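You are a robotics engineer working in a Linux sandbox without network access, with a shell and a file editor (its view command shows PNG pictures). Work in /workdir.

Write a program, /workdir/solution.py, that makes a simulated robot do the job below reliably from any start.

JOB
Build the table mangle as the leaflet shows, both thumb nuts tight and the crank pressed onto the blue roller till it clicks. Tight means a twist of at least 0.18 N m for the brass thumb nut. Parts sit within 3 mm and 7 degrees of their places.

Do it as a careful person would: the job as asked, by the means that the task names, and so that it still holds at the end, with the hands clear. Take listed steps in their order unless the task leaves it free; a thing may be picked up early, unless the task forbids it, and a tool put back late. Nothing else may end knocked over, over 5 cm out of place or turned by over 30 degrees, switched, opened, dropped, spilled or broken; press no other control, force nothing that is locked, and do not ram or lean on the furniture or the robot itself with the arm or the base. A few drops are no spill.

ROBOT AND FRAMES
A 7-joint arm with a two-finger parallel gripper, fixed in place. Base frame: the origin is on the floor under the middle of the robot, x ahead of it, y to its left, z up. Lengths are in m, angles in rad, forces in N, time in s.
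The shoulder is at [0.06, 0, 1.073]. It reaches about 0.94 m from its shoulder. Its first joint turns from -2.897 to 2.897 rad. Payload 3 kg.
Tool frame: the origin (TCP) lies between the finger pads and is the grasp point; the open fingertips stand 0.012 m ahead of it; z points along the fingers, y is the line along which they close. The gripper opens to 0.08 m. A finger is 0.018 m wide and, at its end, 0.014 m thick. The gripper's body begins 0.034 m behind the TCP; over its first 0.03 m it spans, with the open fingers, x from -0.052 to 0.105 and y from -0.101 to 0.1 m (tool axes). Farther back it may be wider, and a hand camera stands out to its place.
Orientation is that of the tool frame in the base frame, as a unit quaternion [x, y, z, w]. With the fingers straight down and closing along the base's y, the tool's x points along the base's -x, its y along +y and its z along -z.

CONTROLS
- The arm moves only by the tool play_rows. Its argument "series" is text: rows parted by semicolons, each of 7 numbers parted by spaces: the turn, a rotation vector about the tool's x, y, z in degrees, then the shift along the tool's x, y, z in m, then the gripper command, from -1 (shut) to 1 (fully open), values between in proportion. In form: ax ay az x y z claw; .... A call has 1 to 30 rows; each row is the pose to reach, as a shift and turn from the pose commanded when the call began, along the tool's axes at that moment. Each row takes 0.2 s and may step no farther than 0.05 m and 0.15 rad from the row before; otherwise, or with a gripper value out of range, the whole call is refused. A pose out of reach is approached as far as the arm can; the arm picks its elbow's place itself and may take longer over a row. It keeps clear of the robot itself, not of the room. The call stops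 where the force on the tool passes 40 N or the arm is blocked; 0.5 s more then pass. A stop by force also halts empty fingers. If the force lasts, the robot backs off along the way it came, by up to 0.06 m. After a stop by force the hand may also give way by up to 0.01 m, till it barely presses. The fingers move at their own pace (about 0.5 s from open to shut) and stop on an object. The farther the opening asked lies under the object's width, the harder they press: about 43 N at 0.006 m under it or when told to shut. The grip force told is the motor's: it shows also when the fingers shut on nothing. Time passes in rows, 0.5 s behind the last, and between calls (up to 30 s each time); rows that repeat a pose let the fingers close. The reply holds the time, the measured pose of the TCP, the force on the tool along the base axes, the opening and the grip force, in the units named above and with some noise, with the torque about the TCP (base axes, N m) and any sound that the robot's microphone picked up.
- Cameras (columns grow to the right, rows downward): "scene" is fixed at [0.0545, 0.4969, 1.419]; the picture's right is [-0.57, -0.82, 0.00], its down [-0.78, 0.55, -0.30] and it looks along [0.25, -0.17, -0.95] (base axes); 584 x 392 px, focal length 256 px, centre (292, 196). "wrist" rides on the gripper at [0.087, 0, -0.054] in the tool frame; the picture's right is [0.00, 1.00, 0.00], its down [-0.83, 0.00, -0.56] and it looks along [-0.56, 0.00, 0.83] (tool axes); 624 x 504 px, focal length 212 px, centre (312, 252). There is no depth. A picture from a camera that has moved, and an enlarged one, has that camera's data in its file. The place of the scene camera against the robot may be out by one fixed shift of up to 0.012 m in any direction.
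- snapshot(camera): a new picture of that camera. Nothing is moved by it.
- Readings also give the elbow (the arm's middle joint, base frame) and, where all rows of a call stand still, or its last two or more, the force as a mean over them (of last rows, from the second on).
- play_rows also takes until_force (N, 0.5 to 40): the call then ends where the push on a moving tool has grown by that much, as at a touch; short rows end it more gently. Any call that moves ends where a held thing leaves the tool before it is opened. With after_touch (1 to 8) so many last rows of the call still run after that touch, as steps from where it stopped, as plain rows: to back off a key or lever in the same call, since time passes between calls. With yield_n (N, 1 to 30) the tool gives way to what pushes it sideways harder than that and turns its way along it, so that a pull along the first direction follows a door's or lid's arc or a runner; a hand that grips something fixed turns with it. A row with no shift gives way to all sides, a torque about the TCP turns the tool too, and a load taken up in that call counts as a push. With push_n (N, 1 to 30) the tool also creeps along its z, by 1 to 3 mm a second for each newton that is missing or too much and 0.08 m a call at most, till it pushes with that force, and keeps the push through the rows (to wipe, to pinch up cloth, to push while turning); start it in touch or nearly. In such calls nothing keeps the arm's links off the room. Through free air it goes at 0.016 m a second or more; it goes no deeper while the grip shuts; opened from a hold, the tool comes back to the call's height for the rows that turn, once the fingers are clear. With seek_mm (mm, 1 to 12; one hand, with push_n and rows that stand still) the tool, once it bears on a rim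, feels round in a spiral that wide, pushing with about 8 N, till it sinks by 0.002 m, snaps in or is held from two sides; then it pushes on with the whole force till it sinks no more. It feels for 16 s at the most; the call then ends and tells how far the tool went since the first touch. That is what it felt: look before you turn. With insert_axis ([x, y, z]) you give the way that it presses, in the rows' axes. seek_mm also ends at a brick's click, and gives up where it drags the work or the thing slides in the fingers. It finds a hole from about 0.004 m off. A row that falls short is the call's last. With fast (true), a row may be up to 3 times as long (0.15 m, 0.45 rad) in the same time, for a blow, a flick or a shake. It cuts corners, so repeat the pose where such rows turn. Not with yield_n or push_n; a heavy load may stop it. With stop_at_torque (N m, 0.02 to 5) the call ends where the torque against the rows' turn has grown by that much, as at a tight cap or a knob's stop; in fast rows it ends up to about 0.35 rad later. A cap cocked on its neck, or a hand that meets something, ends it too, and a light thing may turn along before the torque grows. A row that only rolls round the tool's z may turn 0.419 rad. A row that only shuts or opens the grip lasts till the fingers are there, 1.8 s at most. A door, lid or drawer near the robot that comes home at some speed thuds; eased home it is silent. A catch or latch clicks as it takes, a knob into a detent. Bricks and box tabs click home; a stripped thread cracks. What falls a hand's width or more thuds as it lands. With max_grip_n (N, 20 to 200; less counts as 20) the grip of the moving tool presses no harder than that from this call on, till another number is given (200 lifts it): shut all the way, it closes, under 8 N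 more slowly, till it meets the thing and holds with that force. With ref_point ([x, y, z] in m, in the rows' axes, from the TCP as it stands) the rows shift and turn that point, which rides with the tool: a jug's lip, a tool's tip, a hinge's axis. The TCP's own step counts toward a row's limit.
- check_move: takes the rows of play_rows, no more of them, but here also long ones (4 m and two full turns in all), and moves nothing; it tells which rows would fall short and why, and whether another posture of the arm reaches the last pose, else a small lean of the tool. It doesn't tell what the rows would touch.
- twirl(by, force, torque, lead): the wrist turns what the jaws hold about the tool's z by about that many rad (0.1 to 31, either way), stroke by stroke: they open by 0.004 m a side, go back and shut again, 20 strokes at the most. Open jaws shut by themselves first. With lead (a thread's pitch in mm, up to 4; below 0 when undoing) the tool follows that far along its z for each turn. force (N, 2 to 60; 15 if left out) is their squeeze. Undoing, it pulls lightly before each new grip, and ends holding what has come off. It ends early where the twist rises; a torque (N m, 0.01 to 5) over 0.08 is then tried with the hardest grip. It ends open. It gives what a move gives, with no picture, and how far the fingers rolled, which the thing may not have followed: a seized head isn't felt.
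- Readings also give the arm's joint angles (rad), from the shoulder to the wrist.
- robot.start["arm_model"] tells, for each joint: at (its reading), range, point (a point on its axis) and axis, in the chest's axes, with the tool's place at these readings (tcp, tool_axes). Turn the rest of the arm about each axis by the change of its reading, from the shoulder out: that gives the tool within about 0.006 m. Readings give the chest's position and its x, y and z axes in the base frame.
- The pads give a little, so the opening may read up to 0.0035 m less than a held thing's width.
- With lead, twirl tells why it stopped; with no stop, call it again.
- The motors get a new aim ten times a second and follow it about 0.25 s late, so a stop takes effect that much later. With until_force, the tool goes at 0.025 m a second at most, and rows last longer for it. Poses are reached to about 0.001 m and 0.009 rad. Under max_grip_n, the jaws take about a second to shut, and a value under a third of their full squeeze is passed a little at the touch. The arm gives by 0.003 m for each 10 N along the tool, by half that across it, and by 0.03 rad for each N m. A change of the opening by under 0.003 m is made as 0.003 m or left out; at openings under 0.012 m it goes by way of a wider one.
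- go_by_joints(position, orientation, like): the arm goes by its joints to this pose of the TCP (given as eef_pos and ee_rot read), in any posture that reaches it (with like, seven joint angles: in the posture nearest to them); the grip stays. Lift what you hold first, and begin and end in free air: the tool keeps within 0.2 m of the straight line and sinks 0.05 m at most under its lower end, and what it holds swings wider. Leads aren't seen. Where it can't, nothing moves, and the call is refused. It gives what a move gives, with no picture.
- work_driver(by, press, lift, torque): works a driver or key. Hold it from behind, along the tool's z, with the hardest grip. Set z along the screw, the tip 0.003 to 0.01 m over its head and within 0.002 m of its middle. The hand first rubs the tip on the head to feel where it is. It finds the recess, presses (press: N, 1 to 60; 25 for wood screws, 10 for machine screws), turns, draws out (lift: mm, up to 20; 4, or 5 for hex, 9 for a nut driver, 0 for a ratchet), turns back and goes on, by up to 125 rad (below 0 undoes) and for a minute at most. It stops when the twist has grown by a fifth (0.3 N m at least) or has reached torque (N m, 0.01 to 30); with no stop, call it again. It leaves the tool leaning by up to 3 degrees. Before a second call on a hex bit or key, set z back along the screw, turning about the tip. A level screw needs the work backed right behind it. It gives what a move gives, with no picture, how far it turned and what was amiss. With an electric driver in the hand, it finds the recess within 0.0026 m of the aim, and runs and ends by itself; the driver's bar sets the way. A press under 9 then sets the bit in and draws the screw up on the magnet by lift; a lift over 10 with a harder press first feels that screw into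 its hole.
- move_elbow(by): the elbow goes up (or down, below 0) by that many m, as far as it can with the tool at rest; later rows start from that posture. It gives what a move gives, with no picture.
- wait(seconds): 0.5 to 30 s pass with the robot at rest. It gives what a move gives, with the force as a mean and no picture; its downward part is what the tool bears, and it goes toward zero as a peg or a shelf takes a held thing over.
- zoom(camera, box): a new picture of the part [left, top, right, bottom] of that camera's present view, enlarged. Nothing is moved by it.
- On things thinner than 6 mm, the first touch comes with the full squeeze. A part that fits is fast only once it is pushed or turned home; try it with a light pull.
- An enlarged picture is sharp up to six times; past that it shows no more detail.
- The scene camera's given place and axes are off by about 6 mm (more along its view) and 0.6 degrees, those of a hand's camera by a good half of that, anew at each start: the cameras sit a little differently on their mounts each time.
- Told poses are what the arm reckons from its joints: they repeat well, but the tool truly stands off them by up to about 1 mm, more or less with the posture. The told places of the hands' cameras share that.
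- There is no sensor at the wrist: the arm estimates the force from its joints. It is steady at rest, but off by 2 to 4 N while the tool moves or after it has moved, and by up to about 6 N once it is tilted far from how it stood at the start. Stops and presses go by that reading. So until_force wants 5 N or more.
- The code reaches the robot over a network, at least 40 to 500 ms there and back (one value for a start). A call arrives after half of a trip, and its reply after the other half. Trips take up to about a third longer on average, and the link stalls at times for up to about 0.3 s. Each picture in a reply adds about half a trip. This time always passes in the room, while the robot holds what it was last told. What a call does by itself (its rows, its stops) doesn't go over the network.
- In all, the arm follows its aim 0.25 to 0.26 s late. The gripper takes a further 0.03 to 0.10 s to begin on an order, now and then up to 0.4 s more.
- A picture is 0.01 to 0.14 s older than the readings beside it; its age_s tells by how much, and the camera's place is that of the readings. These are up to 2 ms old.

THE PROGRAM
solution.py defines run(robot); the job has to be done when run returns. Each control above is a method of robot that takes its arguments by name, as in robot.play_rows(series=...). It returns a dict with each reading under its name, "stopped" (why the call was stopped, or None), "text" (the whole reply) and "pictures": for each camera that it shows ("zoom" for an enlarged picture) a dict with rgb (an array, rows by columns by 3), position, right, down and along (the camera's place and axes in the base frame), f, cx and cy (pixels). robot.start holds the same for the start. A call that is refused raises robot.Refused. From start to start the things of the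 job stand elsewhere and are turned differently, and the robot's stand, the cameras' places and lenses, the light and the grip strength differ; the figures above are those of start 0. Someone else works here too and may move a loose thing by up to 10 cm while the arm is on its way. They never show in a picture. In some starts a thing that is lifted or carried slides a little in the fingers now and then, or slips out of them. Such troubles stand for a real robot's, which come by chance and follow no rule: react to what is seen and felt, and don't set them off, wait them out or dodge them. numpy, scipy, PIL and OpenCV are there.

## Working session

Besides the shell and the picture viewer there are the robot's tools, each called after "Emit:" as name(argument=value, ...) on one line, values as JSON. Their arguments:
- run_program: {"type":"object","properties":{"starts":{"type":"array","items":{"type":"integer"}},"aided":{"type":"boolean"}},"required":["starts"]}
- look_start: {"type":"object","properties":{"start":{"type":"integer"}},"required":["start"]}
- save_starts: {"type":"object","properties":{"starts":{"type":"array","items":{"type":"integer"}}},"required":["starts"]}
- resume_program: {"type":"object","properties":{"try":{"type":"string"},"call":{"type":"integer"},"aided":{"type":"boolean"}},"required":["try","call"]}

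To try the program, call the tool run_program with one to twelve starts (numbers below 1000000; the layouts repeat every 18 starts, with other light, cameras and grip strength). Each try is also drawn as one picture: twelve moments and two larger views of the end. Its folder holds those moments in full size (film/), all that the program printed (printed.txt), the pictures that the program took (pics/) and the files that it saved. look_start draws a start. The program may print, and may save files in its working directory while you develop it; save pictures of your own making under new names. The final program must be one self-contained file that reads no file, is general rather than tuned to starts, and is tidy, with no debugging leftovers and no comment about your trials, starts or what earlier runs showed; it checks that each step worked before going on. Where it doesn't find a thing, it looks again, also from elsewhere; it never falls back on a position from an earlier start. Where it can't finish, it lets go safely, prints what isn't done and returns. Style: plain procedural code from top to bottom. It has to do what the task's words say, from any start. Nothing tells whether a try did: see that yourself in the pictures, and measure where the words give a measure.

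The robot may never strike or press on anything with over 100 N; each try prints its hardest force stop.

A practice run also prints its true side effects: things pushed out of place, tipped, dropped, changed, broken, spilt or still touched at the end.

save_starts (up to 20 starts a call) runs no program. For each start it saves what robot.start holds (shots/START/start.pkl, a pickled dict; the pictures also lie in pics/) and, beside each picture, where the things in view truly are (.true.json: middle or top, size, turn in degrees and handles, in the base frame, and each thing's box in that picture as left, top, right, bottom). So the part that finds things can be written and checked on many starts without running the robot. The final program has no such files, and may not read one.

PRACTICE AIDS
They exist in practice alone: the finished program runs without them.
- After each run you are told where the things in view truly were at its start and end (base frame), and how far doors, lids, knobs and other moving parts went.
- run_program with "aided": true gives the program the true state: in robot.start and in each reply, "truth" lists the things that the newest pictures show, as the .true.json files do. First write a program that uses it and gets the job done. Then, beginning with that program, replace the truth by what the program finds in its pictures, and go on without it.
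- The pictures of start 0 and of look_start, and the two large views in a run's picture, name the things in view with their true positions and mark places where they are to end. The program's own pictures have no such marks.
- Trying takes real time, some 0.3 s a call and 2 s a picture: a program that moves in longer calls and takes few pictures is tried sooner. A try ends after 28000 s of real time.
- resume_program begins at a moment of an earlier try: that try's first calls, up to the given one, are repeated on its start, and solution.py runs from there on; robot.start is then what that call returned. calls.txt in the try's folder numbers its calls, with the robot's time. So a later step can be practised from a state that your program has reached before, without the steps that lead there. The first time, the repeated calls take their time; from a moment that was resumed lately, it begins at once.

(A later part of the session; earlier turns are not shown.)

Emit:
run_program(starts=[19,20,21,22,23,24,25,26,27], aided=true)

```text
start 19: the program ran to its end; ended at 107 s after 50 calls; force stops 0; side effects: none; picture: runs/010_start19/film.png
truly, at the start (base frame, m): table mangle frame middle [0.518, 0.49, 0.808], turned -45.0 degrees; mangle gutter middle [0.458, 0.24, 0.737], turned 46.0 degrees; plain roller middle [0.757, 0.283, 0.748], turned -133.0 degrees; drive roller middle [0.712, 0.222, 0.748], turned -136.0 degrees; brass bearing middle [0.272, 0.624, 0.736], turned -20.0 degrees; black bearing middle [0.371, 0.503, 0.741], turned 81.0 degrees; coil spring middle [0.361, 0.573, 0.741], turned -45.0 degrees; brass bearing middle [0.218, 0.682, 0.736], turned -105.0 degrees; black bearing middle [0.345, 0.373, 0.741], turned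 20.0 degrees; coil spring middle [0.154, 0.588, 0.741], turned 74.0 degrees; mangle top bar middle [0.346, 0.693, 0.742], turned -45.0 degrees; feed shelf middle [0.221, 0.47, 0.757], turned 172.0 degrees; brass thumb nut middle [0.103, 0.545, 0.737], turned -159.0 degrees; brass thumb nut middle [0.176, 0.723, 0.737], turned 80.0 degrees; black roller crank middle [0.3, 0.319, 0.735], turned 143.0 degrees; grey work board middle [0.467, 0.396, 0.732], turned -45.0 degrees
truly, at the end (base frame, m): table mangle frame middle [0.518, 0.49, 0.808], turned -45.0 degrees; mangle gutter middle [0.458, 0.24, 0.737], turned 46.0 degrees; plain roller middle [0.757, 0.283, 0.748], turned -133.0 degrees; drive roller middle [0.712, 0.222, 0.748], turned -136.0 degrees; brass bearing middle [0.272, 0.624, 0.736], turned -20.0 degrees; black bearing middle [0.371, 0.503, 0.741], turned 81.0 degrees; coil spring middle [0.361, 0.573, 0.741], turned -45.0 degrees; brass bearing middle [0.218, 0.682, 0.736], turned -105.0 degrees; black bearing middle [0.345, 0.373, 0.741], turned 20.0 degrees; coil spring middle [0.154, 0.588, 0.741], turned 74.0 degrees; mangle top bar middle [0.346, 0.693, 0.742], turned -45.0 degrees; feed shelf middle [0.221, 0.47, 0.757], turned 172.0 degrees; brass thumb nut middle [0.103, 0.545, 0.737], turned -159.0 degrees; brass thumb nut middle [0.176, 0.723, 0.737], turned 80.0 degrees; black roller crank middle [0.3, 0.319, 0.735], turned 143.0 degrees; grey work board middle [0.467, 0.396, 0.732], turned -45.0 degrees

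start 20: the program ran to its end; ended at 95 s after 48 calls; force stops 0; side effects: none; picture: runs/010_start20/film.png
truly, at the start (base frame, m): table mangle frame middle [0.613, 0.03, 0.808], turned -90.0 degrees; mangle gutter middle [0.453, 0.087, 0.737], turned 82.0 degrees; plain roller middle [0.635, -0.285, 0.748], turned -178.0 degrees; drive roller middle [0.56, -0.296, 0.748], turned 178.0 degrees; brass bearing middle [0.363, 0.004, 0.736], turned 67.0 degrees; black bearing middle [0.325, 0.349, 0.736], turned 176.0 degrees; coil spring middle [0.56, 0.2, 0.741], turned -90.0 degrees; brass bearing middle [0.466, 0.297, 0.736], turned 45.0 degrees; black bearing middle [0.462, 0.423, 0.741], turned 167.0 degrees; coil spring middle [0.468, 0.242, 0.741], turned 78.0 degrees; mangle top bar middle [0.635, 0.295, 0.742], turned -90.0 degrees; feed shelf middle [0.4, 0.29, 0.757], turned -90.0 degrees; brass thumb nut middle [0.327, 0.304, 0.73], turned 99.0 degrees; brass thumb nut middle [0.545, 0.427, 0.737], turned -25.0 degrees; black roller crank middle [0.49, -0.094, 0.739], turned 7.0 degrees
truly, at the end (base frame, m): table mangle frame middle [0.613, 0.03, 0.808], turned -90.0 degrees; mangle gutter middle [0.453, 0.087, 0.737], turned 82.0 degrees; plain roller middle [0.635, -0.285, 0.748], turned -178.0 degrees; drive roller middle [0.56, -0.296, 0.748], turned 178.0 degrees; black bearing middle [0.325, 0.349, 0.736], turned 176.0 degrees; coil spring middle [0.56, 0.2, 0.741], turned -90.0 degrees; brass bearing middle [0.466, 0.297, 0.736], turned 45.0 degrees; black bearing middle [0.462, 0.423, 0.741], turned 167.0 degrees; coil spring middle [0.468, 0.242, 0.741], turned 78.0 degrees; mangle top bar middle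 [0.635, 0.295, 0.742], turned -90.0 degrees; feed shelf middle [0.4, 0.29, 0.757], turned -90.0 degrees; brass thumb nut middle [0.327, 0.304, 0.73], turned 99.0 degrees; brass thumb nut middle [0.545, 0.427, 0.737], turned -25.0 degrees; grey work board middle [0.51, 0.0, 0.732], turned -90.0 degrees; blue sun tee middle [0.926, -0.482, 0.755], its own corners (two of the hem, then the upper outer ends) [[0.835, -0.459, 0.725], [1.017, -0.44, 0.726], [0.976, -0.475, 0.725], [0.888, -0.494, 0.725]], the middle of its top edge [0.991, -0.512, 0.734], 19% lying open; laundry tray middle [0.925, -0.47, 0.745], turned 180.0 degrees
skip brass bearing

start 21: the program ran to its end; ended at 116 s after 50 calls; force stops 0; side effects: none; picture: runs/010_start21/film.png
truly, at the start (base frame, m): table mangle frame middle [0.491, 0.515, 0.808], turned -44.0 degrees; mangle gutter middle [0.352, 0.359, 0.737], turned 11.0 degrees; plain roller middle [0.731, 0.31, 0.748], turned -132.0 degrees; drive roller middle [0.687, 0.248, 0.748], turned -136.0 degrees; brass bearing middle [0.287, 0.526, 0.736], turned -123.0 degrees; black bearing middle [0.288, 0.452, 0.741], turned 23.0 degrees; coil spring middle [0.332, 0.596, 0.741], turned -44.0 degrees; brass bearing middle [0.268, 0.6, 0.736], turned -3.0 degrees; black bearing middle [0.164, 0.458, 0.741], turned 76.0 degrees; coil spring middle [0.231, 0.545, 0.741], turned 175.0 degrees; mangle top bar middle [0.316, 0.716, 0.742], turned -44.0 degrees; feed shelf middle [0.095, 0.562, 0.757], turned 157.0 degrees; brass thumb nut middle [0.149, 0.667, 0.737], turned -179.0 degrees; brass thumb nut middle [0.153, 0.731, 0.737], turned -170.0 degrees; black roller crank middle [0.611, 0.23, 0.739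], turned -56.0 degrees; grey work board middle [0.44, 0.42, 0.732], turned -44.0 degrees
truly, at the end (base frame, m): table mangle frame middle [0.491, 0.515, 0.808], turned -44.0 degrees; mangle gutter middle [0.352, 0.359, 0.737], turned 11.0 degrees; plain roller middle [0.731, 0.31, 0.748], turned -132.0 degrees; drive roller middle [0.687, 0.248, 0.748], turned -136.0 degrees; brass bearing middle [0.287, 0.526, 0.736], turned -123.0 degrees; black bearing middle [0.288, 0.452, 0.741], turned 23.0 degrees; coil spring middle [0.332, 0.596, 0.741], turned -44.0 degrees; brass bearing middle [0.268, 0.6, 0.736], turned -3.0 degrees; black bearing middle [0.164, 0.458, 0.741], turned 76.0 degrees; coil spring middle [0.231, 0.545, 0.741], turned 175.0 degrees; mangle top bar middle [0.316, 0.716, 0.742], turned -44.0 degrees; feed shelf middle [0.095, 0.562, 0.757], turned 157.0 degrees; brass thumb nut middle [0.149, 0.667, 0.737], turned -179.0 degrees; brass thumb nut middle [0.153, 0.731, 0.737], turned -170.0 degrees; black roller crank middle [0.611, 0.23, 0.739], turned -56.0 degrees; mangle leaflet middle [0.725, 0.569, 0.853], turned -49.0 degrees

start 22: the program ran to its end; ended at 107 s after 50 calls; force stops 0; side effects: none; picture: runs/010_start22/film.png
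truly, at the start (base frame, m): table mangle frame middle [0.342, 0.525, 0.808], turned -45.0 degrees; mangle gutter middle [0.219, 0.403, 0.737], turned -45.0 degrees; plain roller middle [0.58, 0.318, 0.748], turned -133.0 degrees; drive roller middle [0.535, 0.257, 0.748], turned -137.0 degrees; brass bearing middle [0.168, 0.317, 0.736], turned -53.0 degrees; black bearing middle [-0.046, 0.552, 0.741], turned 113.0 degrees; coil spring middle [0.184, 0.608, 0.741], turned -45.0 degrees; brass bearing middle [0.134, 0.525, 0.736], turned -39.0 degrees; black bearing middle [-0.068, 0.694, 0.741], turned 109.0 degrees; coil spring middle [0.003, 0.479, 0.741], turned 11.0 degrees; mangle top bar middle [0.17, 0.728, 0.742], turned -45.0 degrees; feed shelf middle [0.1, 0.415, 0.757], turned -36.0 degrees; brass thumb nut middle [0.054, 0.563, 0.737], turned -52.0 degrees; brass thumb nut middle [-0.057, 0.616, 0.737], turned -64.0 degrees; black roller crank middle [0.448, 0.264, 0.739], turned 146.0 degrees; grey work board middle [0.29, 0.431, 0.732], turned -45.0 degrees
truly, at the end (base frame, m): table mangle frame middle [0.342, 0.525, 0.808], turned -45.0 degrees; mangle gutter middle [0.219, 0.403, 0.737], turned -45.0 degrees; plain roller middle [0.58, 0.318, 0.748], turned -133.0 degrees; drive roller middle [0.535, 0.257, 0.748], turned -137.0 degrees; black bearing middle [-0.046, 0.552, 0.741], turned 113.0 degrees; coil spring middle [0.184, 0.608, 0.741], turned -45.0 degrees; brass bearing middle [0.134, 0.525, 0.736], turned -39.0 degrees; black bearing middle [-0.068, 0.694, 0.741], turned 109.0 degrees; coil spring middle [0.003, 0.479, 0.741], turned 11.0 degrees; mangle top bar middle [0.17, 0.728, 0.742], turned -45.0 degrees; feed shelf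 middle [0.1, 0.415, 0.757], turned -36.0 degrees; brass thumb nut middle [0.054, 0.563, 0.737], turned -52.0 degrees; brass thumb nut middle [-0.057, 0.616, 0.737], turned -64.0 degrees; black roller crank middle [0.448, 0.264, 0.739], turned 146.0 degrees; mangle leaflet middle [0.57, 0.663, 0.853], turned -35.0 degrees; grey work board middle [0.29, 0.431, 0.732], turned -45.0 degrees

start 23: the program ran to its end; ended at 99 s after 50 calls; force stops 0; side effects: none; picture: runs/010_start23/film.png
truly, at the start (base frame, m): table mangle frame middle [0.491, 0.517, 0.808], turned -45.0 degrees; mangle gutter middle [0.418, 0.294, 0.737], turned 16.0 degrees; plain roller middle [0.728, 0.308, 0.748], turned -134.0 degrees; drive roller middle [0.683, 0.247, 0.748], turned -137.0 degrees; brass bearing middle [0.206, 0.446, 0.736], turned 26.0 degrees; black bearing middle [0.134, 0.469, 0.736], turned -106.0 degrees; coil spring middle [0.333, 0.6, 0.741], turned -45.0 degrees; brass bearing middle [0.28, 0.488, 0.736], turned -155.0 degrees; black bearing middle [0.068, 0.54, 0.738], turned 178.0 degrees; coil spring middle [0.118, 0.721, 0.741], turned 150.0 degrees; mangle top bar middle [0.32, 0.721, 0.742], turned -45.0 degrees; feed shelf middle [0.1, 0.61, 0.757], turned -52.0 degrees; brass thumb nut middle [0.26, 0.609, 0.737], turned -25.0 degrees; brass thumb nut middle [0.27, 0.67, 0.737], turned 22.0 degrees; black roller crank middle [0.58, 0.145, 0.739], turned -169.0 degrees; grey work board middle [0.439, 0.423, 0.732], turned -45.0 degrees
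truly, at the end (base frame, m): table mangle frame middle [0.491, 0.517, 0.808], turned -45.0 degrees; mangle gutter middle [0.418, 0.294, 0.737], turned 16.0 degrees; plain roller middle [0.728, 0.308, 0.748], turned -134.0 degrees; drive roller middle [0.683, 0.247, 0.748], turned -137.0 degrees; brass bearing middle [0.206, 0.446, 0.736], turned 26.0 degrees; black bearing middle [0.134, 0.469, 0.736], turned -106.0 degrees; coil spring middle [0.333, 0.6, 0.741], turned -45.0 degrees; brass bearing middle [0.28, 0.488, 0.736], turned -155.0 degrees; black bearing middle [0.068, 0.54, 0.738], turned 178.0 degrees; coil spring middle [0.118, 0.721, 0.741], turned 150.0 degrees; mangle top bar middle [0.32, 0.721, 0.742], turned -45.0 degrees; feed shelf middle [0.1, 0.61, 0.757], turned -52.0 degrees; brass thumb nut middle [0.26, 0.609, 0.737], turned -25.0 degrees; brass thumb nut middle [0.27, 0.67, 0.737], turned 22.0 degrees; black roller crank middle [0.58, 0.145, 0.739], turned -169.0 degrees; grey work board middle [0.439, 0.423, 0.732], turned -45.0 degrees

start 24: the program ran to its end; ended at 111 s after 50 calls; force stops 0; side effects: none; picture: runs/010_start24/film.png
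truly, at the start (base frame, m): table mangle frame middle [0.412, 0.596, 0.808], turned -45.0 degrees; mangle gutter middle [0.257, 0.457, 0.737], turned 38.0 degrees; plain roller middle [0.651, 0.389, 0.748], turned -133.0 degrees; drive roller middle [0.606, 0.328, 0.748], turned -136.0 degrees; brass bearing middle [0.274, 0.605, 0.736], turned 61.0 degrees; black bearing middle [0.146, 0.522, 0.741], turned -64.0 degrees; coil spring middle [0.238, 0.687, 0.741], turned -147.0 degrees; brass bearing middle [0.127, 0.779, 0.736], turned -117.0 degrees; black bearing middle [0.226, 0.557, 0.741], turned 176.0 degrees; coil spring middle [0.124, 0.558, 0.741], turned 122.0 degrees; mangle top bar middle [0.24, 0.799, 0.742], turned -45.0 degrees; feed shelf middle [0.025, 0.699, 0.757], turned 143.0 degrees; brass thumb nut middle [0.04, 0.564, 0.73], turned -69.0 degrees; brass thumb nut middle [-0.016, 0.65, 0.737], turned -161.0 degrees; black roller crank middle [0.446, 0.327, 0.739], turned -70.0 degrees; grey work board middle [0.361, 0.502, 0.732], turned -45.0 degrees
truly, at the end (base frame, m): table mangle frame middle [0.412, 0.596, 0.808], turned -45.0 degrees; mangle gutter middle [0.257, 0.457, 0.737], turned 38.0 degrees; plain roller middle [0.651, 0.389, 0.748], turned -133.0 degrees; drive roller middle [0.606, 0.328, 0.748], turned -136.0 degrees; brass bearing middle [0.274, 0.605, 0.736], turned 61.0 degrees; black bearing middle [0.146, 0.522, 0.741], turned -64.0 degrees; coil spring middle [0.238, 0.687, 0.741], turned -147.0 degrees; brass bearing middle [0.127, 0.779, 0.736], turned -117.0 degrees; black bearing middle [0.226, 0.557, 0.741], turned 176.0 degrees; coil spring middle [0.124, 0.558, 0.741], turned 122.0 degrees; mangle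 top bar middle [0.24, 0.799, 0.742], turned -45.0 degrees; feed shelf middle [0.025, 0.699, 0.757], turned 143.0 degrees; brass thumb nut middle [0.04, 0.564, 0.73], turned -69.0 degrees; brass thumb nut middle [-0.016, 0.65, 0.737], turned -161.0 degrees; black roller crank middle [0.446, 0.327, 0.739], turned -70.0 degrees; mangle leaflet middle [0.671, 0.663, 0.853], turned -54.0 degrees

start 25: the program ran to its end; ended at 107 s after 50 calls; force stops 0; side effects: none; picture: runs/010_start25/film.png
truly, at the start (base frame, m): table mangle frame middle [0.663, -0.001, 0.808], turned -91.0 degrees; mangle gutter middle [0.49, 0.002, 0.737], turned -91.0 degrees; plain roller middle [0.68, -0.316, 0.748], turned -179.0 degrees; drive roller middle [0.605, -0.326, 0.748], turned 177.0 degrees; brass bearing middle [0.489, 0.314, 0.736], turned -149.0 degrees; black bearing middle [0.573, 0.304, 0.741], turned -174.0 degrees; coil spring middle [0.613, 0.17, 0.741], turned -91.0 degrees; brass bearing middle [0.416, -0.032, 0.736], turned 89.0 degrees; black bearing middle [0.527, 0.134, 0.741], turned 66.0 degrees; coil spring middle [0.446, 0.379, 0.741], turned -155.0 degrees; mangle top bar middle [0.731, 0.244, 0.742], turned -91.0 degrees; feed shelf middle [0.496, 0.232, 0.757], turned 179.0 degrees; brass thumb nut middle [0.614, 0.367, 0.737], turned 87.0 degrees; brass thumb nut middle [0.415, 0.105, 0.737], turned -57.0 degrees; black roller crank middle [0.477, -0.264, 0.739], turned -3.0 degrees; grey work board middle [0.559, -0.029, 0.732], turned -91.0 degrees
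truly, at the end (base frame, m): table mangle frame middle [0.663, -0.001, 0.808], turned -91.0 degrees; mangle gutter middle [0.49, 0.002, 0.737], turned -91.0 degrees; plain roller middle [0.68, -0.316, 0.748], turned -179.0 degrees; drive roller middle [0.605, -0.326, 0.748], turned 177.0 degrees; brass bearing middle [0.489, 0.314, 0.736], turned -149.0 degrees; black bearing middle [0.573, 0.304, 0.741], turned -174.0 degrees; coil spring middle [0.613, 0.17, 0.741], turned -91.0 degrees; black bearing middle [0.527, 0.134, 0.741], turned 66.0 degrees; coil spring middle [0.446, 0.379, 0.741], turned -155.0 degrees; mangle top bar middle [0.731, 0.244, 0.742], turned -91.0 degrees; feed shelf middle [0.496, 0.232, 0.757], turned 179.0 degrees; brass thumb nut middle [0.614, 0.367, 0.737], turned 87.0 degrees; black roller crank middle [0.477, -0.264, 0.739], turned -3.0 degrees; mangle leaflet middle [0.913, -0.07, 0.853], turned -100.0 degrees; grey work board middle [0.559, -0.029, 0.732], turned -91.0 degrees; blue sun tee middle [0.977, -0.531, 0.755], its own corners (two of the hem, then the upper outer ends) [[0.885, -0.509, 0.725], [1.067, -0.49, 0.726], [1.026, -0.525, 0.725], [0.939, -0.543, 0.725]], the middle of its top edge [1.041, -0.561, 0.734], 19% lying open

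start 26: the program ran to its end; ended at 101 s after 50 calls; force stops 0; side effects: none; picture: runs/010_start26/film.png
truly, at the start (base frame, m): table mangle frame middle [0.483, 0.455, 0.808], turned -45.0 degrees; mangle gutter middle [0.406, 0.206, 0.737], turned -55.0 degrees; plain roller middle [0.721, 0.247, 0.748], turned -133.0 degrees; drive roller middle [0.676, 0.186, 0.748], turned -136.0 degrees; brass bearing middle [0.07, 0.486, 0.736], turned 142.0 degrees; black bearing middle [0.319, 0.306, 0.741], turned -63.0 degrees; coil spring middle [0.325, 0.537, 0.741], turned -45.0 degrees; brass bearing middle [0.243, 0.421, 0.736], turned 52.0 degrees; black bearing middle [0.119, 0.414, 0.736], turned 74.0 degrees; coil spring middle [0.341, 0.426, 0.741], turned 114.0 degrees; mangle top bar middle [0.319, 0.726, 0.741], turned 105.0 degrees; feed shelf middle [0.148, 0.488, 0.757], turned -45.0 degrees; brass thumb nut middle [0.059, 0.571, 0.737], turned -128.0 degrees; brass thumb nut middle [0.221, 0.648, 0.737], turned 66.0 degrees; black roller crank middle [0.496, 0.059, 0.735], turned 146.0 degrees; grey work board middle [0.431, 0.361, 0.732], turned -45.0 degrees
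truly, at the end (base frame, m): table mangle frame middle [0.483, 0.455, 0.808], turned -45.0 degrees; mangle gutter middle [0.406, 0.206, 0.737], turned -55.0 degrees; plain roller middle [0.721, 0.247, 0.748], turned -133.0 degrees; drive roller middle [0.676, 0.186, 0.748], turned -136.0 degrees; brass bearing middle [0.07, 0.486, 0.736], turned 142.0 degrees; black bearing middle [0.319, 0.306, 0.741], turned -63.0 degrees; coil spring middle [0.325, 0.537, 0.741], turned -45.0 degrees; brass bearing middle [0.243, 0.421, 0.736], turned 52.0 degrees; black bearing middle [0.119, 0.414, 0.736], turned 74.0 degrees; coil spring middle [0.341, 0.426, 0.741], turned 114.0 degrees; mangle top bar middle [0.319, 0.726, 0.741], turned 105.0 degrees; feed shelf middle [0.148, 0.488, 0.757], turned -45.0 degrees; brass thumb nut middle [0.059, 0.571, 0.737], turned -128.0 degrees; brass thumb nut middle [0.221, 0.648, 0.737], turned 66.0 degrees; black roller crank middle [0.496, 0.059, 0.735], turned 146.0 degrees; mangle leaflet middle [0.684, 0.552, 0.853], turned -52.0 degrees

start 27: the program ran to its end; ended at 100 s after 50 calls; force stops 0; side effects: none; picture: runs/010_start27/film.png
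truly, at the start (base frame, m): table mangle frame middle [0.521, 0.412, 0.808], turned -44.0 degrees; mangle gutter middle [0.4, 0.289, 0.737], turned -44.0 degrees; plain roller middle [0.762, 0.208, 0.748], turned -133.0 degrees; drive roller middle [0.717, 0.146, 0.748], turned -136.0 degrees; brass bearing middle [0.366, 0.237, 0.736], turned 31.0 degrees; black bearing middle [0.201, 0.682, 0.739], turned 91.0 degrees; coil spring middle [0.363, 0.494, 0.741], turned -44.0 degrees; brass bearing middle [0.247, 0.461, 0.736], turned -63.0 degrees; black bearing middle [0.174, 0.518, 0.741], turned -43.0 degrees; coil spring middle [0.269, 0.589, 0.741], turned 98.0 degrees; mangle top bar middle [0.348, 0.614, 0.742], turned -44.0 degrees; feed shelf middle [0.129, 0.471, 0.757], turned -35.0 degrees; brass thumb nut middle [0.124, 0.589, 0.737], turned -46.0 degrees; brass thumb nut middle [0.385, 0.391, 0.737], turned 89.0 degrees; black roller crank middle [0.577, 0.222, 0.739], turned 135.0 degrees; grey work board middle [0.471, 0.318, 0.732], turned -44.0 degrees
truly, at the end (base frame, m): table mangle frame middle [0.521, 0.412, 0.808], turned -44.0 degrees; mangle gutter middle [0.4, 0.289, 0.737], turned -44.0 degrees; plain roller middle [0.762, 0.208, 0.748], turned -133.0 degrees; drive roller middle [0.717, 0.146, 0.748], turned -136.0 degrees; brass bearing middle [0.366, 0.237, 0.736], turned 31.0 degrees; black bearing middle [0.201, 0.682, 0.739], turned 91.0 degrees; coil spring middle [0.363, 0.494, 0.741], turned -44.0 degrees; brass bearing middle [0.247, 0.461, 0.736], turned -63.0 degrees; black bearing middle [0.174, 0.518, 0.741], turned -43.0 degrees; coil spring middle [0.269, 0.589, 0.741], turned 98.0 degrees; mangle top bar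 middle [0.348, 0.614, 0.742], turned -44.0 degrees; feed shelf middle [0.129, 0.471, 0.757], turned -35.0 degrees; brass thumb nut middle [0.124, 0.589, 0.737], turned -46.0 degrees; brass thumb nut middle [0.385, 0.391, 0.737], turned 89.0 degrees; black roller crank middle [0.577, 0.222, 0.739], turned 135.0 degrees; grey work board middle [0.471, 0.318, 0.732], turned -44.0 degrees
```

Emit:
run_program(starts=[28,29,30,33,34], aided=true)

```text
start 28: the program ran to its end; ended at 95 s after 50 calls; force stops 0; side effects: none; picture: runs/011_start28/film.png
truly, at the start (base frame, m): table mangle frame middle [0.49, 0.52, 0.808], turned -46.0 degrees; mangle gutter middle [0.443, 0.246, 0.737], turned -32.0 degrees; plain roller middle [0.725, 0.309, 0.748], turned -134.0 degrees; drive roller middle [0.679, 0.249, 0.748], turned -138.0 degrees; brass bearing middle [0.226, 0.584, 0.736], turned -69.0 degrees; black bearing middle [0.294, 0.59, 0.741], turned 31.0 degrees; coil spring middle [0.334, 0.605, 0.741], turned -46.0 degrees; brass bearing middle [0.134, 0.667, 0.736], turned -31.0 degrees; black bearing middle [0.052, 0.544, 0.732], turned 54.0 degrees; coil spring middle [0.377, 0.474, 0.741], turned 9.0 degrees; mangle top bar middle [0.331, 0.707, 0.742], turned 125.0 degrees; feed shelf middle [0.156, 0.558, 0.757], turned -46.0 degrees; brass thumb nut middle [0.23, 0.453, 0.737], turned 138.0 degrees; brass thumb nut middle [0.357, 0.515, 0.737], turned -76.0 degrees; black roller crank middle [0.498, 0.337, 0.739], turned -123.0 degrees; grey work board middle [0.437, 0.427, 0.732], turned -46.0 degrees
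truly, at the end (base frame, m): table mangle frame middle [0.49, 0.52, 0.808], turned -46.0 degrees; mangle gutter middle [0.443, 0.246, 0.737], turned -32.0 degrees; plain roller middle [0.725, 0.309, 0.748], turned -134.0 degrees; drive roller middle [0.679, 0.249, 0.748], turned -138.0 degrees; brass bearing middle [0.226, 0.584, 0.736], turned -69.0 degrees; black bearing middle [0.294, 0.59, 0.741], turned 31.0 degrees; coil spring middle [0.334, 0.605, 0.741], turned -46.0 degrees; brass bearing middle [0.134, 0.667, 0.736], turned -31.0 degrees; black bearing middle [0.052, 0.544, 0.732], turned 54.0 degrees; coil spring middle [0.377, 0.474, 0.741], turned 9.0 degrees; mangle top bar middle [0.331, 0.707, 0.742], turned 125.0 degrees; feed shelf middle [0.156, 0.558, 0.757], turned -46.0 degrees; brass thumb nut middle [0.23, 0.453, 0.737], turned 138.0 degrees; brass thumb nut middle [0.357, 0.515, 0.737], turned -76.0 degrees; black roller crank middle [0.498, 0.337, 0.739], turned -123.0 degrees; grey work board middle [0.437, 0.427, 0.732], turned -46.0 degrees

start 29: the program ran to its end; ended at 92 s after 45 calls; force stops 0; side effects: none; picture: runs/011_start29/film.png
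truly, at the start (base frame, m): table mangle frame middle [0.411, -0.459, 0.808], turned -135.0 degrees; mangle gutter middle [0.187, -0.447, 0.737], turned 72.0 degrees; plain roller middle [0.203, -0.696, 0.748], turned 136.0 degrees; drive roller middle [0.142, -0.651, 0.748], turned 133.0 degrees; brass bearing middle [0.233, -0.232, 0.732], turned 60.0 degrees; black bearing middle [0.562, -0.056, 0.741], turned -135.0 degrees; coil spring middle [0.495, -0.301, 0.741], turned -135.0 degrees; brass bearing middle [0.486, -0.171, 0.736], turned 36.0 degrees; black bearing middle [0.695, -0.148, 0.738], turned 104.0 degrees; coil spring middle [0.443, -0.019, 0.728], turned 46.0 degrees; mangle top bar middle [0.615, -0.288, 0.742], turned -135.0 degrees; feed shelf middle [0.414, -0.15, 0.757], turned 47.0 degrees; brass thumb nut middle [0.514, -0.133, 0.737], turned 172.0 degrees; brass thumb nut middle [0.434, -0.27, 0.737], turned 142.0 degrees; black roller crank middle [0.047, -0.629, 0.739], turned -32.0 degrees; grey work board middle [0.318, -0.407, 0.732], turned -135.0 degrees
truly, at the end (base frame, m): table mangle frame middle [0.411, -0.459, 0.808], turned -135.0 degrees; mangle gutter middle [0.187, -0.447, 0.737], turned 72.0 degrees; plain roller middle [0.203, -0.696, 0.748], turned 136.0 degrees; drive roller middle [0.142, -0.651, 0.748], turned 133.0 degrees; brass bearing middle [0.233, -0.232, 0.732], turned 60.0 degrees; black bearing middle [0.562, -0.056, 0.741], turned -135.0 degrees; coil spring middle [0.495, -0.301, 0.741], turned -135.0 degrees; brass bearing middle [0.486, -0.171, 0.736], turned 36.0 degrees; black bearing middle [0.695, -0.148, 0.738], turned 104.0 degrees; coil spring middle [0.443, -0.019, 0.728], turned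 46.0 degrees; mangle top bar middle [0.615, -0.288, 0.742], turned -135.0 degrees; feed shelf middle [0.414, -0.15, 0.757], turned 47.0 degrees; brass thumb nut middle [0.514, -0.133, 0.737], turned 172.0 degrees; brass thumb nut middle [0.434, -0.27, 0.737], turned 142.0 degrees; black roller crank middle [0.047, -0.629, 0.739], turned -32.0 degrees; grey work board middle [0.318, -0.407, 0.732], turned -135.0 degrees
skip brass bearing

start 30: the program ran to its end; ended at 95 s after 48 calls; force stops 0; side effects: none; picture: runs/011_start30/film.png
truly, at the start (base frame, m): table mangle frame middle [0.518, 0.49, 0.808], turned -45.0 degrees; mangle gutter middle [0.481, 0.233, 0.737], turned -164.0 degrees; plain roller middle [0.757, 0.283, 0.748], turned -134.0 degrees; drive roller middle [0.712, 0.222, 0.748], turned -137.0 degrees; brass bearing middle [0.371, 0.298, 0.736], turned -141.0 degrees; black bearing middle [0.343, 0.397, 0.741], turned -7.0 degrees; coil spring middle [0.361, 0.573, 0.741], turned -45.0 degrees; brass bearing middle [0.171, 0.61, 0.736], turned 12.0 degrees; black bearing middle [0.213, 0.388, 0.737], turned 146.0 degrees; coil spring middle [0.23, 0.696, 0.741], turned 116.0 degrees; mangle top bar middle [0.346, 0.693, 0.742], turned -45.0 degrees; feed shelf middle [0.145, 0.5, 0.757], turned -45.0 degrees; brass thumb nut middle [0.278, 0.366, 0.737], turned -159.0 degrees; brass thumb nut middle [0.102, 0.673, 0.732], turned 50.0 degrees; black roller crank middle [0.639, 0.119, 0.739], turned -146.0 degrees; grey work board middle [0.467, 0.396, 0.732], turned -45.0 degrees
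truly, at the end (base frame, m): table mangle frame middle [0.518, 0.49, 0.808], turned -45.0 degrees; mangle gutter middle [0.481, 0.233, 0.737], turned -164.0 degrees; plain roller middle [0.757, 0.283, 0.748], turned -134.0 degrees; drive roller middle [0.712, 0.222, 0.748], turned -137.0 degrees; brass bearing middle [0.371, 0.298, 0.736], turned -141.0 degrees; black bearing middle [0.285, 0.452, 0.741], turned -4.0 degrees; coil spring middle [0.361, 0.573, 0.741], turned -45.0 degrees; brass bearing middle [0.171, 0.61, 0.736], turned 12.0 degrees; black bearing middle [0.213, 0.388, 0.737], turned 146.0 degrees; coil spring middle [0.23, 0.696, 0.741], turned 116.0 degrees; mangle top bar middle [0.346, 0.693, 0.742], turned -45.0 degrees; feed shelf middle [0.145, 0.5, 0.757], turned -45.0 degrees; brass thumb nut middle [0.278, 0.366, 0.737], turned -159.0 degrees; brass thumb nut middle [0.102, 0.673, 0.732], turned 50.0 degrees; black roller crank middle [0.639, 0.119, 0.739], turned -146.0 degrees; grey work board middle [0.467, 0.396, 0.732], turned -45.0 degrees

start 33: the program ran to its end; ended at 101 s after 50 calls; force stops 0; side effects: none; picture: runs/011_start33/film.png
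truly, at the start (base frame, m): table mangle frame middle [0.483, 0.525, 0.808], turned -45.0 degrees; mangle gutter middle [0.361, 0.403, 0.737], turned -45.0 degrees; plain roller middle [0.721, 0.318, 0.748], turned -134.0 degrees; drive roller middle [0.676, 0.257, 0.748], turned -137.0 degrees; brass bearing middle [0.215, 0.395, 0.733], turned -23.0 degrees; black bearing middle [0.204, 0.469, 0.741], turned 73.0 degrees; coil spring middle [0.325, 0.608, 0.741], turned -45.0 degrees; brass bearing middle [0.32, 0.351, 0.736], turned 155.0 degrees; black bearing middle [0.11, 0.712, 0.741], turned -68.0 degrees; coil spring middle [0.262, 0.362, 0.741], turned -13.0 degrees; mangle top bar middle [0.311, 0.728, 0.742], turned -45.0 degrees; feed shelf middle [0.08, 0.667, 0.753], turned 136.0 degrees; brass thumb nut middle [0.211, 0.588, 0.737], turned 31.0 degrees; brass thumb nut middle [0.151, 0.547, 0.737], turned -13.0 degrees; black roller crank middle [0.578, 0.243, 0.739], turned 131.0 degrees; grey work board middle [0.431, 0.431, 0.732], turned -45.0 degrees
truly, at the end (base frame, m): table mangle frame middle [0.483, 0.525, 0.808], turned -45.0 degrees; mangle gutter middle [0.361, 0.403, 0.737], turned -45.0 degrees; plain roller middle [0.721, 0.318, 0.748], turned -134.0 degrees; drive roller middle [0.676, 0.257, 0.748], turned -137.0 degrees; brass bearing middle [0.215, 0.395, 0.733], turned -23.0 degrees; black bearing middle [0.204, 0.469, 0.741], turned 73.0 degrees; coil spring middle [0.325, 0.608, 0.741], turned -45.0 degrees; brass bearing middle [0.32, 0.351, 0.736], turned 155.0 degrees; black bearing middle [0.11, 0.712, 0.741], turned -68.0 degrees; coil spring middle [0.262, 0.362, 0.741], turned -13.0 degrees; mangle top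 bar middle [0.311, 0.728, 0.742], turned -45.0 degrees; feed shelf middle [0.08, 0.667, 0.753], turned 136.0 degrees; brass thumb nut middle [0.211, 0.588, 0.737], turned 31.0 degrees; brass thumb nut middle [0.151, 0.547, 0.737], turned -13.0 degrees; black roller crank middle [0.578, 0.243, 0.739], turned 131.0 degrees; grey work board middle [0.431, 0.431, 0.732], turned -45.0 degrees

start 34: the program ran to its end; ended at 100 s after 50 calls; force stops 0; side effects: none; picture: runs/011_start34/film.png
truly, at the start (base frame, m): table mangle frame middle [0.518, 0.419, 0.808], turned -45.0 degrees; mangle gutter middle [0.438, 0.344, 0.737], turned -45.0 degrees; plain roller middle [0.757, 0.212, 0.748], turned -134.0 degrees; drive roller middle [0.712, 0.151, 0.748], turned -137.0 degrees; brass bearing middle [0.2, 0.336, 0.732], turned -150.0 degrees; black bearing middle [0.277, 0.574, 0.741], turned -178.0 degrees; coil spring middle [0.361, 0.502, 0.741], turned -45.0 degrees; brass bearing middle [0.269, 0.495, 0.736], turned -40.0 degrees; black bearing middle [0.334, 0.36, 0.741], turned 57.0 degrees; coil spring middle [0.286, 0.383, 0.741], turned 163.0 degrees; mangle top bar middle [0.346, 0.622, 0.742], turned -45.0 degrees; feed shelf middle [0.162, 0.465, 0.757], turned -9.0 degrees; brass thumb nut middle [0.298, 0.31, 0.737], turned 69.0 degrees; brass thumb nut middle [0.102, 0.604, 0.732], turned 37.0 degrees; black roller crank middle [0.546, 0.069, 0.739], turned 34.0 degrees; grey work board middle [0.467, 0.325, 0.732], turned -45.0 degrees
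truly, at the end (base frame, m): table mangle frame middle [0.518, 0.419, 0.808], turned -45.0 degrees; mangle gutter middle [0.438, 0.344, 0.737], turned -45.0 degrees; plain roller middle [0.757, 0.212, 0.748], turned -134.0 degrees; drive roller middle [0.712, 0.151, 0.748], turned -137.0 degrees; brass bearing middle [0.2, 0.336, 0.732], turned -150.0 degrees; black bearing middle [0.277, 0.574, 0.741], turned -178.0 degrees; coil spring middle [0.361, 0.502, 0.741], turned -45.0 degrees; brass bearing middle [0.269, 0.495, 0.736], turned -40.0 degrees; black bearing middle [0.334, 0.36, 0.741], turned 57.0 degrees; coil spring middle [0.286, 0.383, 0.741], turned 163.0 degrees; mangle top bar middle [0.346, 0.622, 0.742], turned -45.0 degrees; feed shelf middle [0.162, 0.465, 0.757], turned -9.0 degrees; brass thumb nut middle [0.298, 0.31, 0.737], turned 69.0 degrees; brass thumb nut middle [0.102, 0.604, 0.732], turned 37.0 degrees; black roller crank middle [0.546, 0.069, 0.739], turned 34.0 degrees; grey work board middle [0.467, 0.325, 0.732], turned -45.0 degrees
```

```bash
cd /workdir && rm -rf data && mkdir data && for d in runs/009_start18 runs/010_start* runs/011_start*; do ln -s ../$d data/${d##*start}; done; ls data; python - <<'E'
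import cv2,glob,numpy as np
ims=[]
for d in sorted(glob.glob('data/*')):
    i=cv2.imread(d+'/survey00.png'); i=cv2.resize(i,None,fx=.62,fy=.62,interpolation=cv2.INTER_AREA); cv2.putText(i,d[5:],(4,16),0,.5,(0,255,255),1); ims.append(i)
cv2.imwrite('dev/t.png',np.vstack([np.hstack(ims[i:i+5]) for i in range(0,15,5)]))
E
```

```text
18
19
20
21
22
23
24
25
26
27
28
29
30
33
34
```

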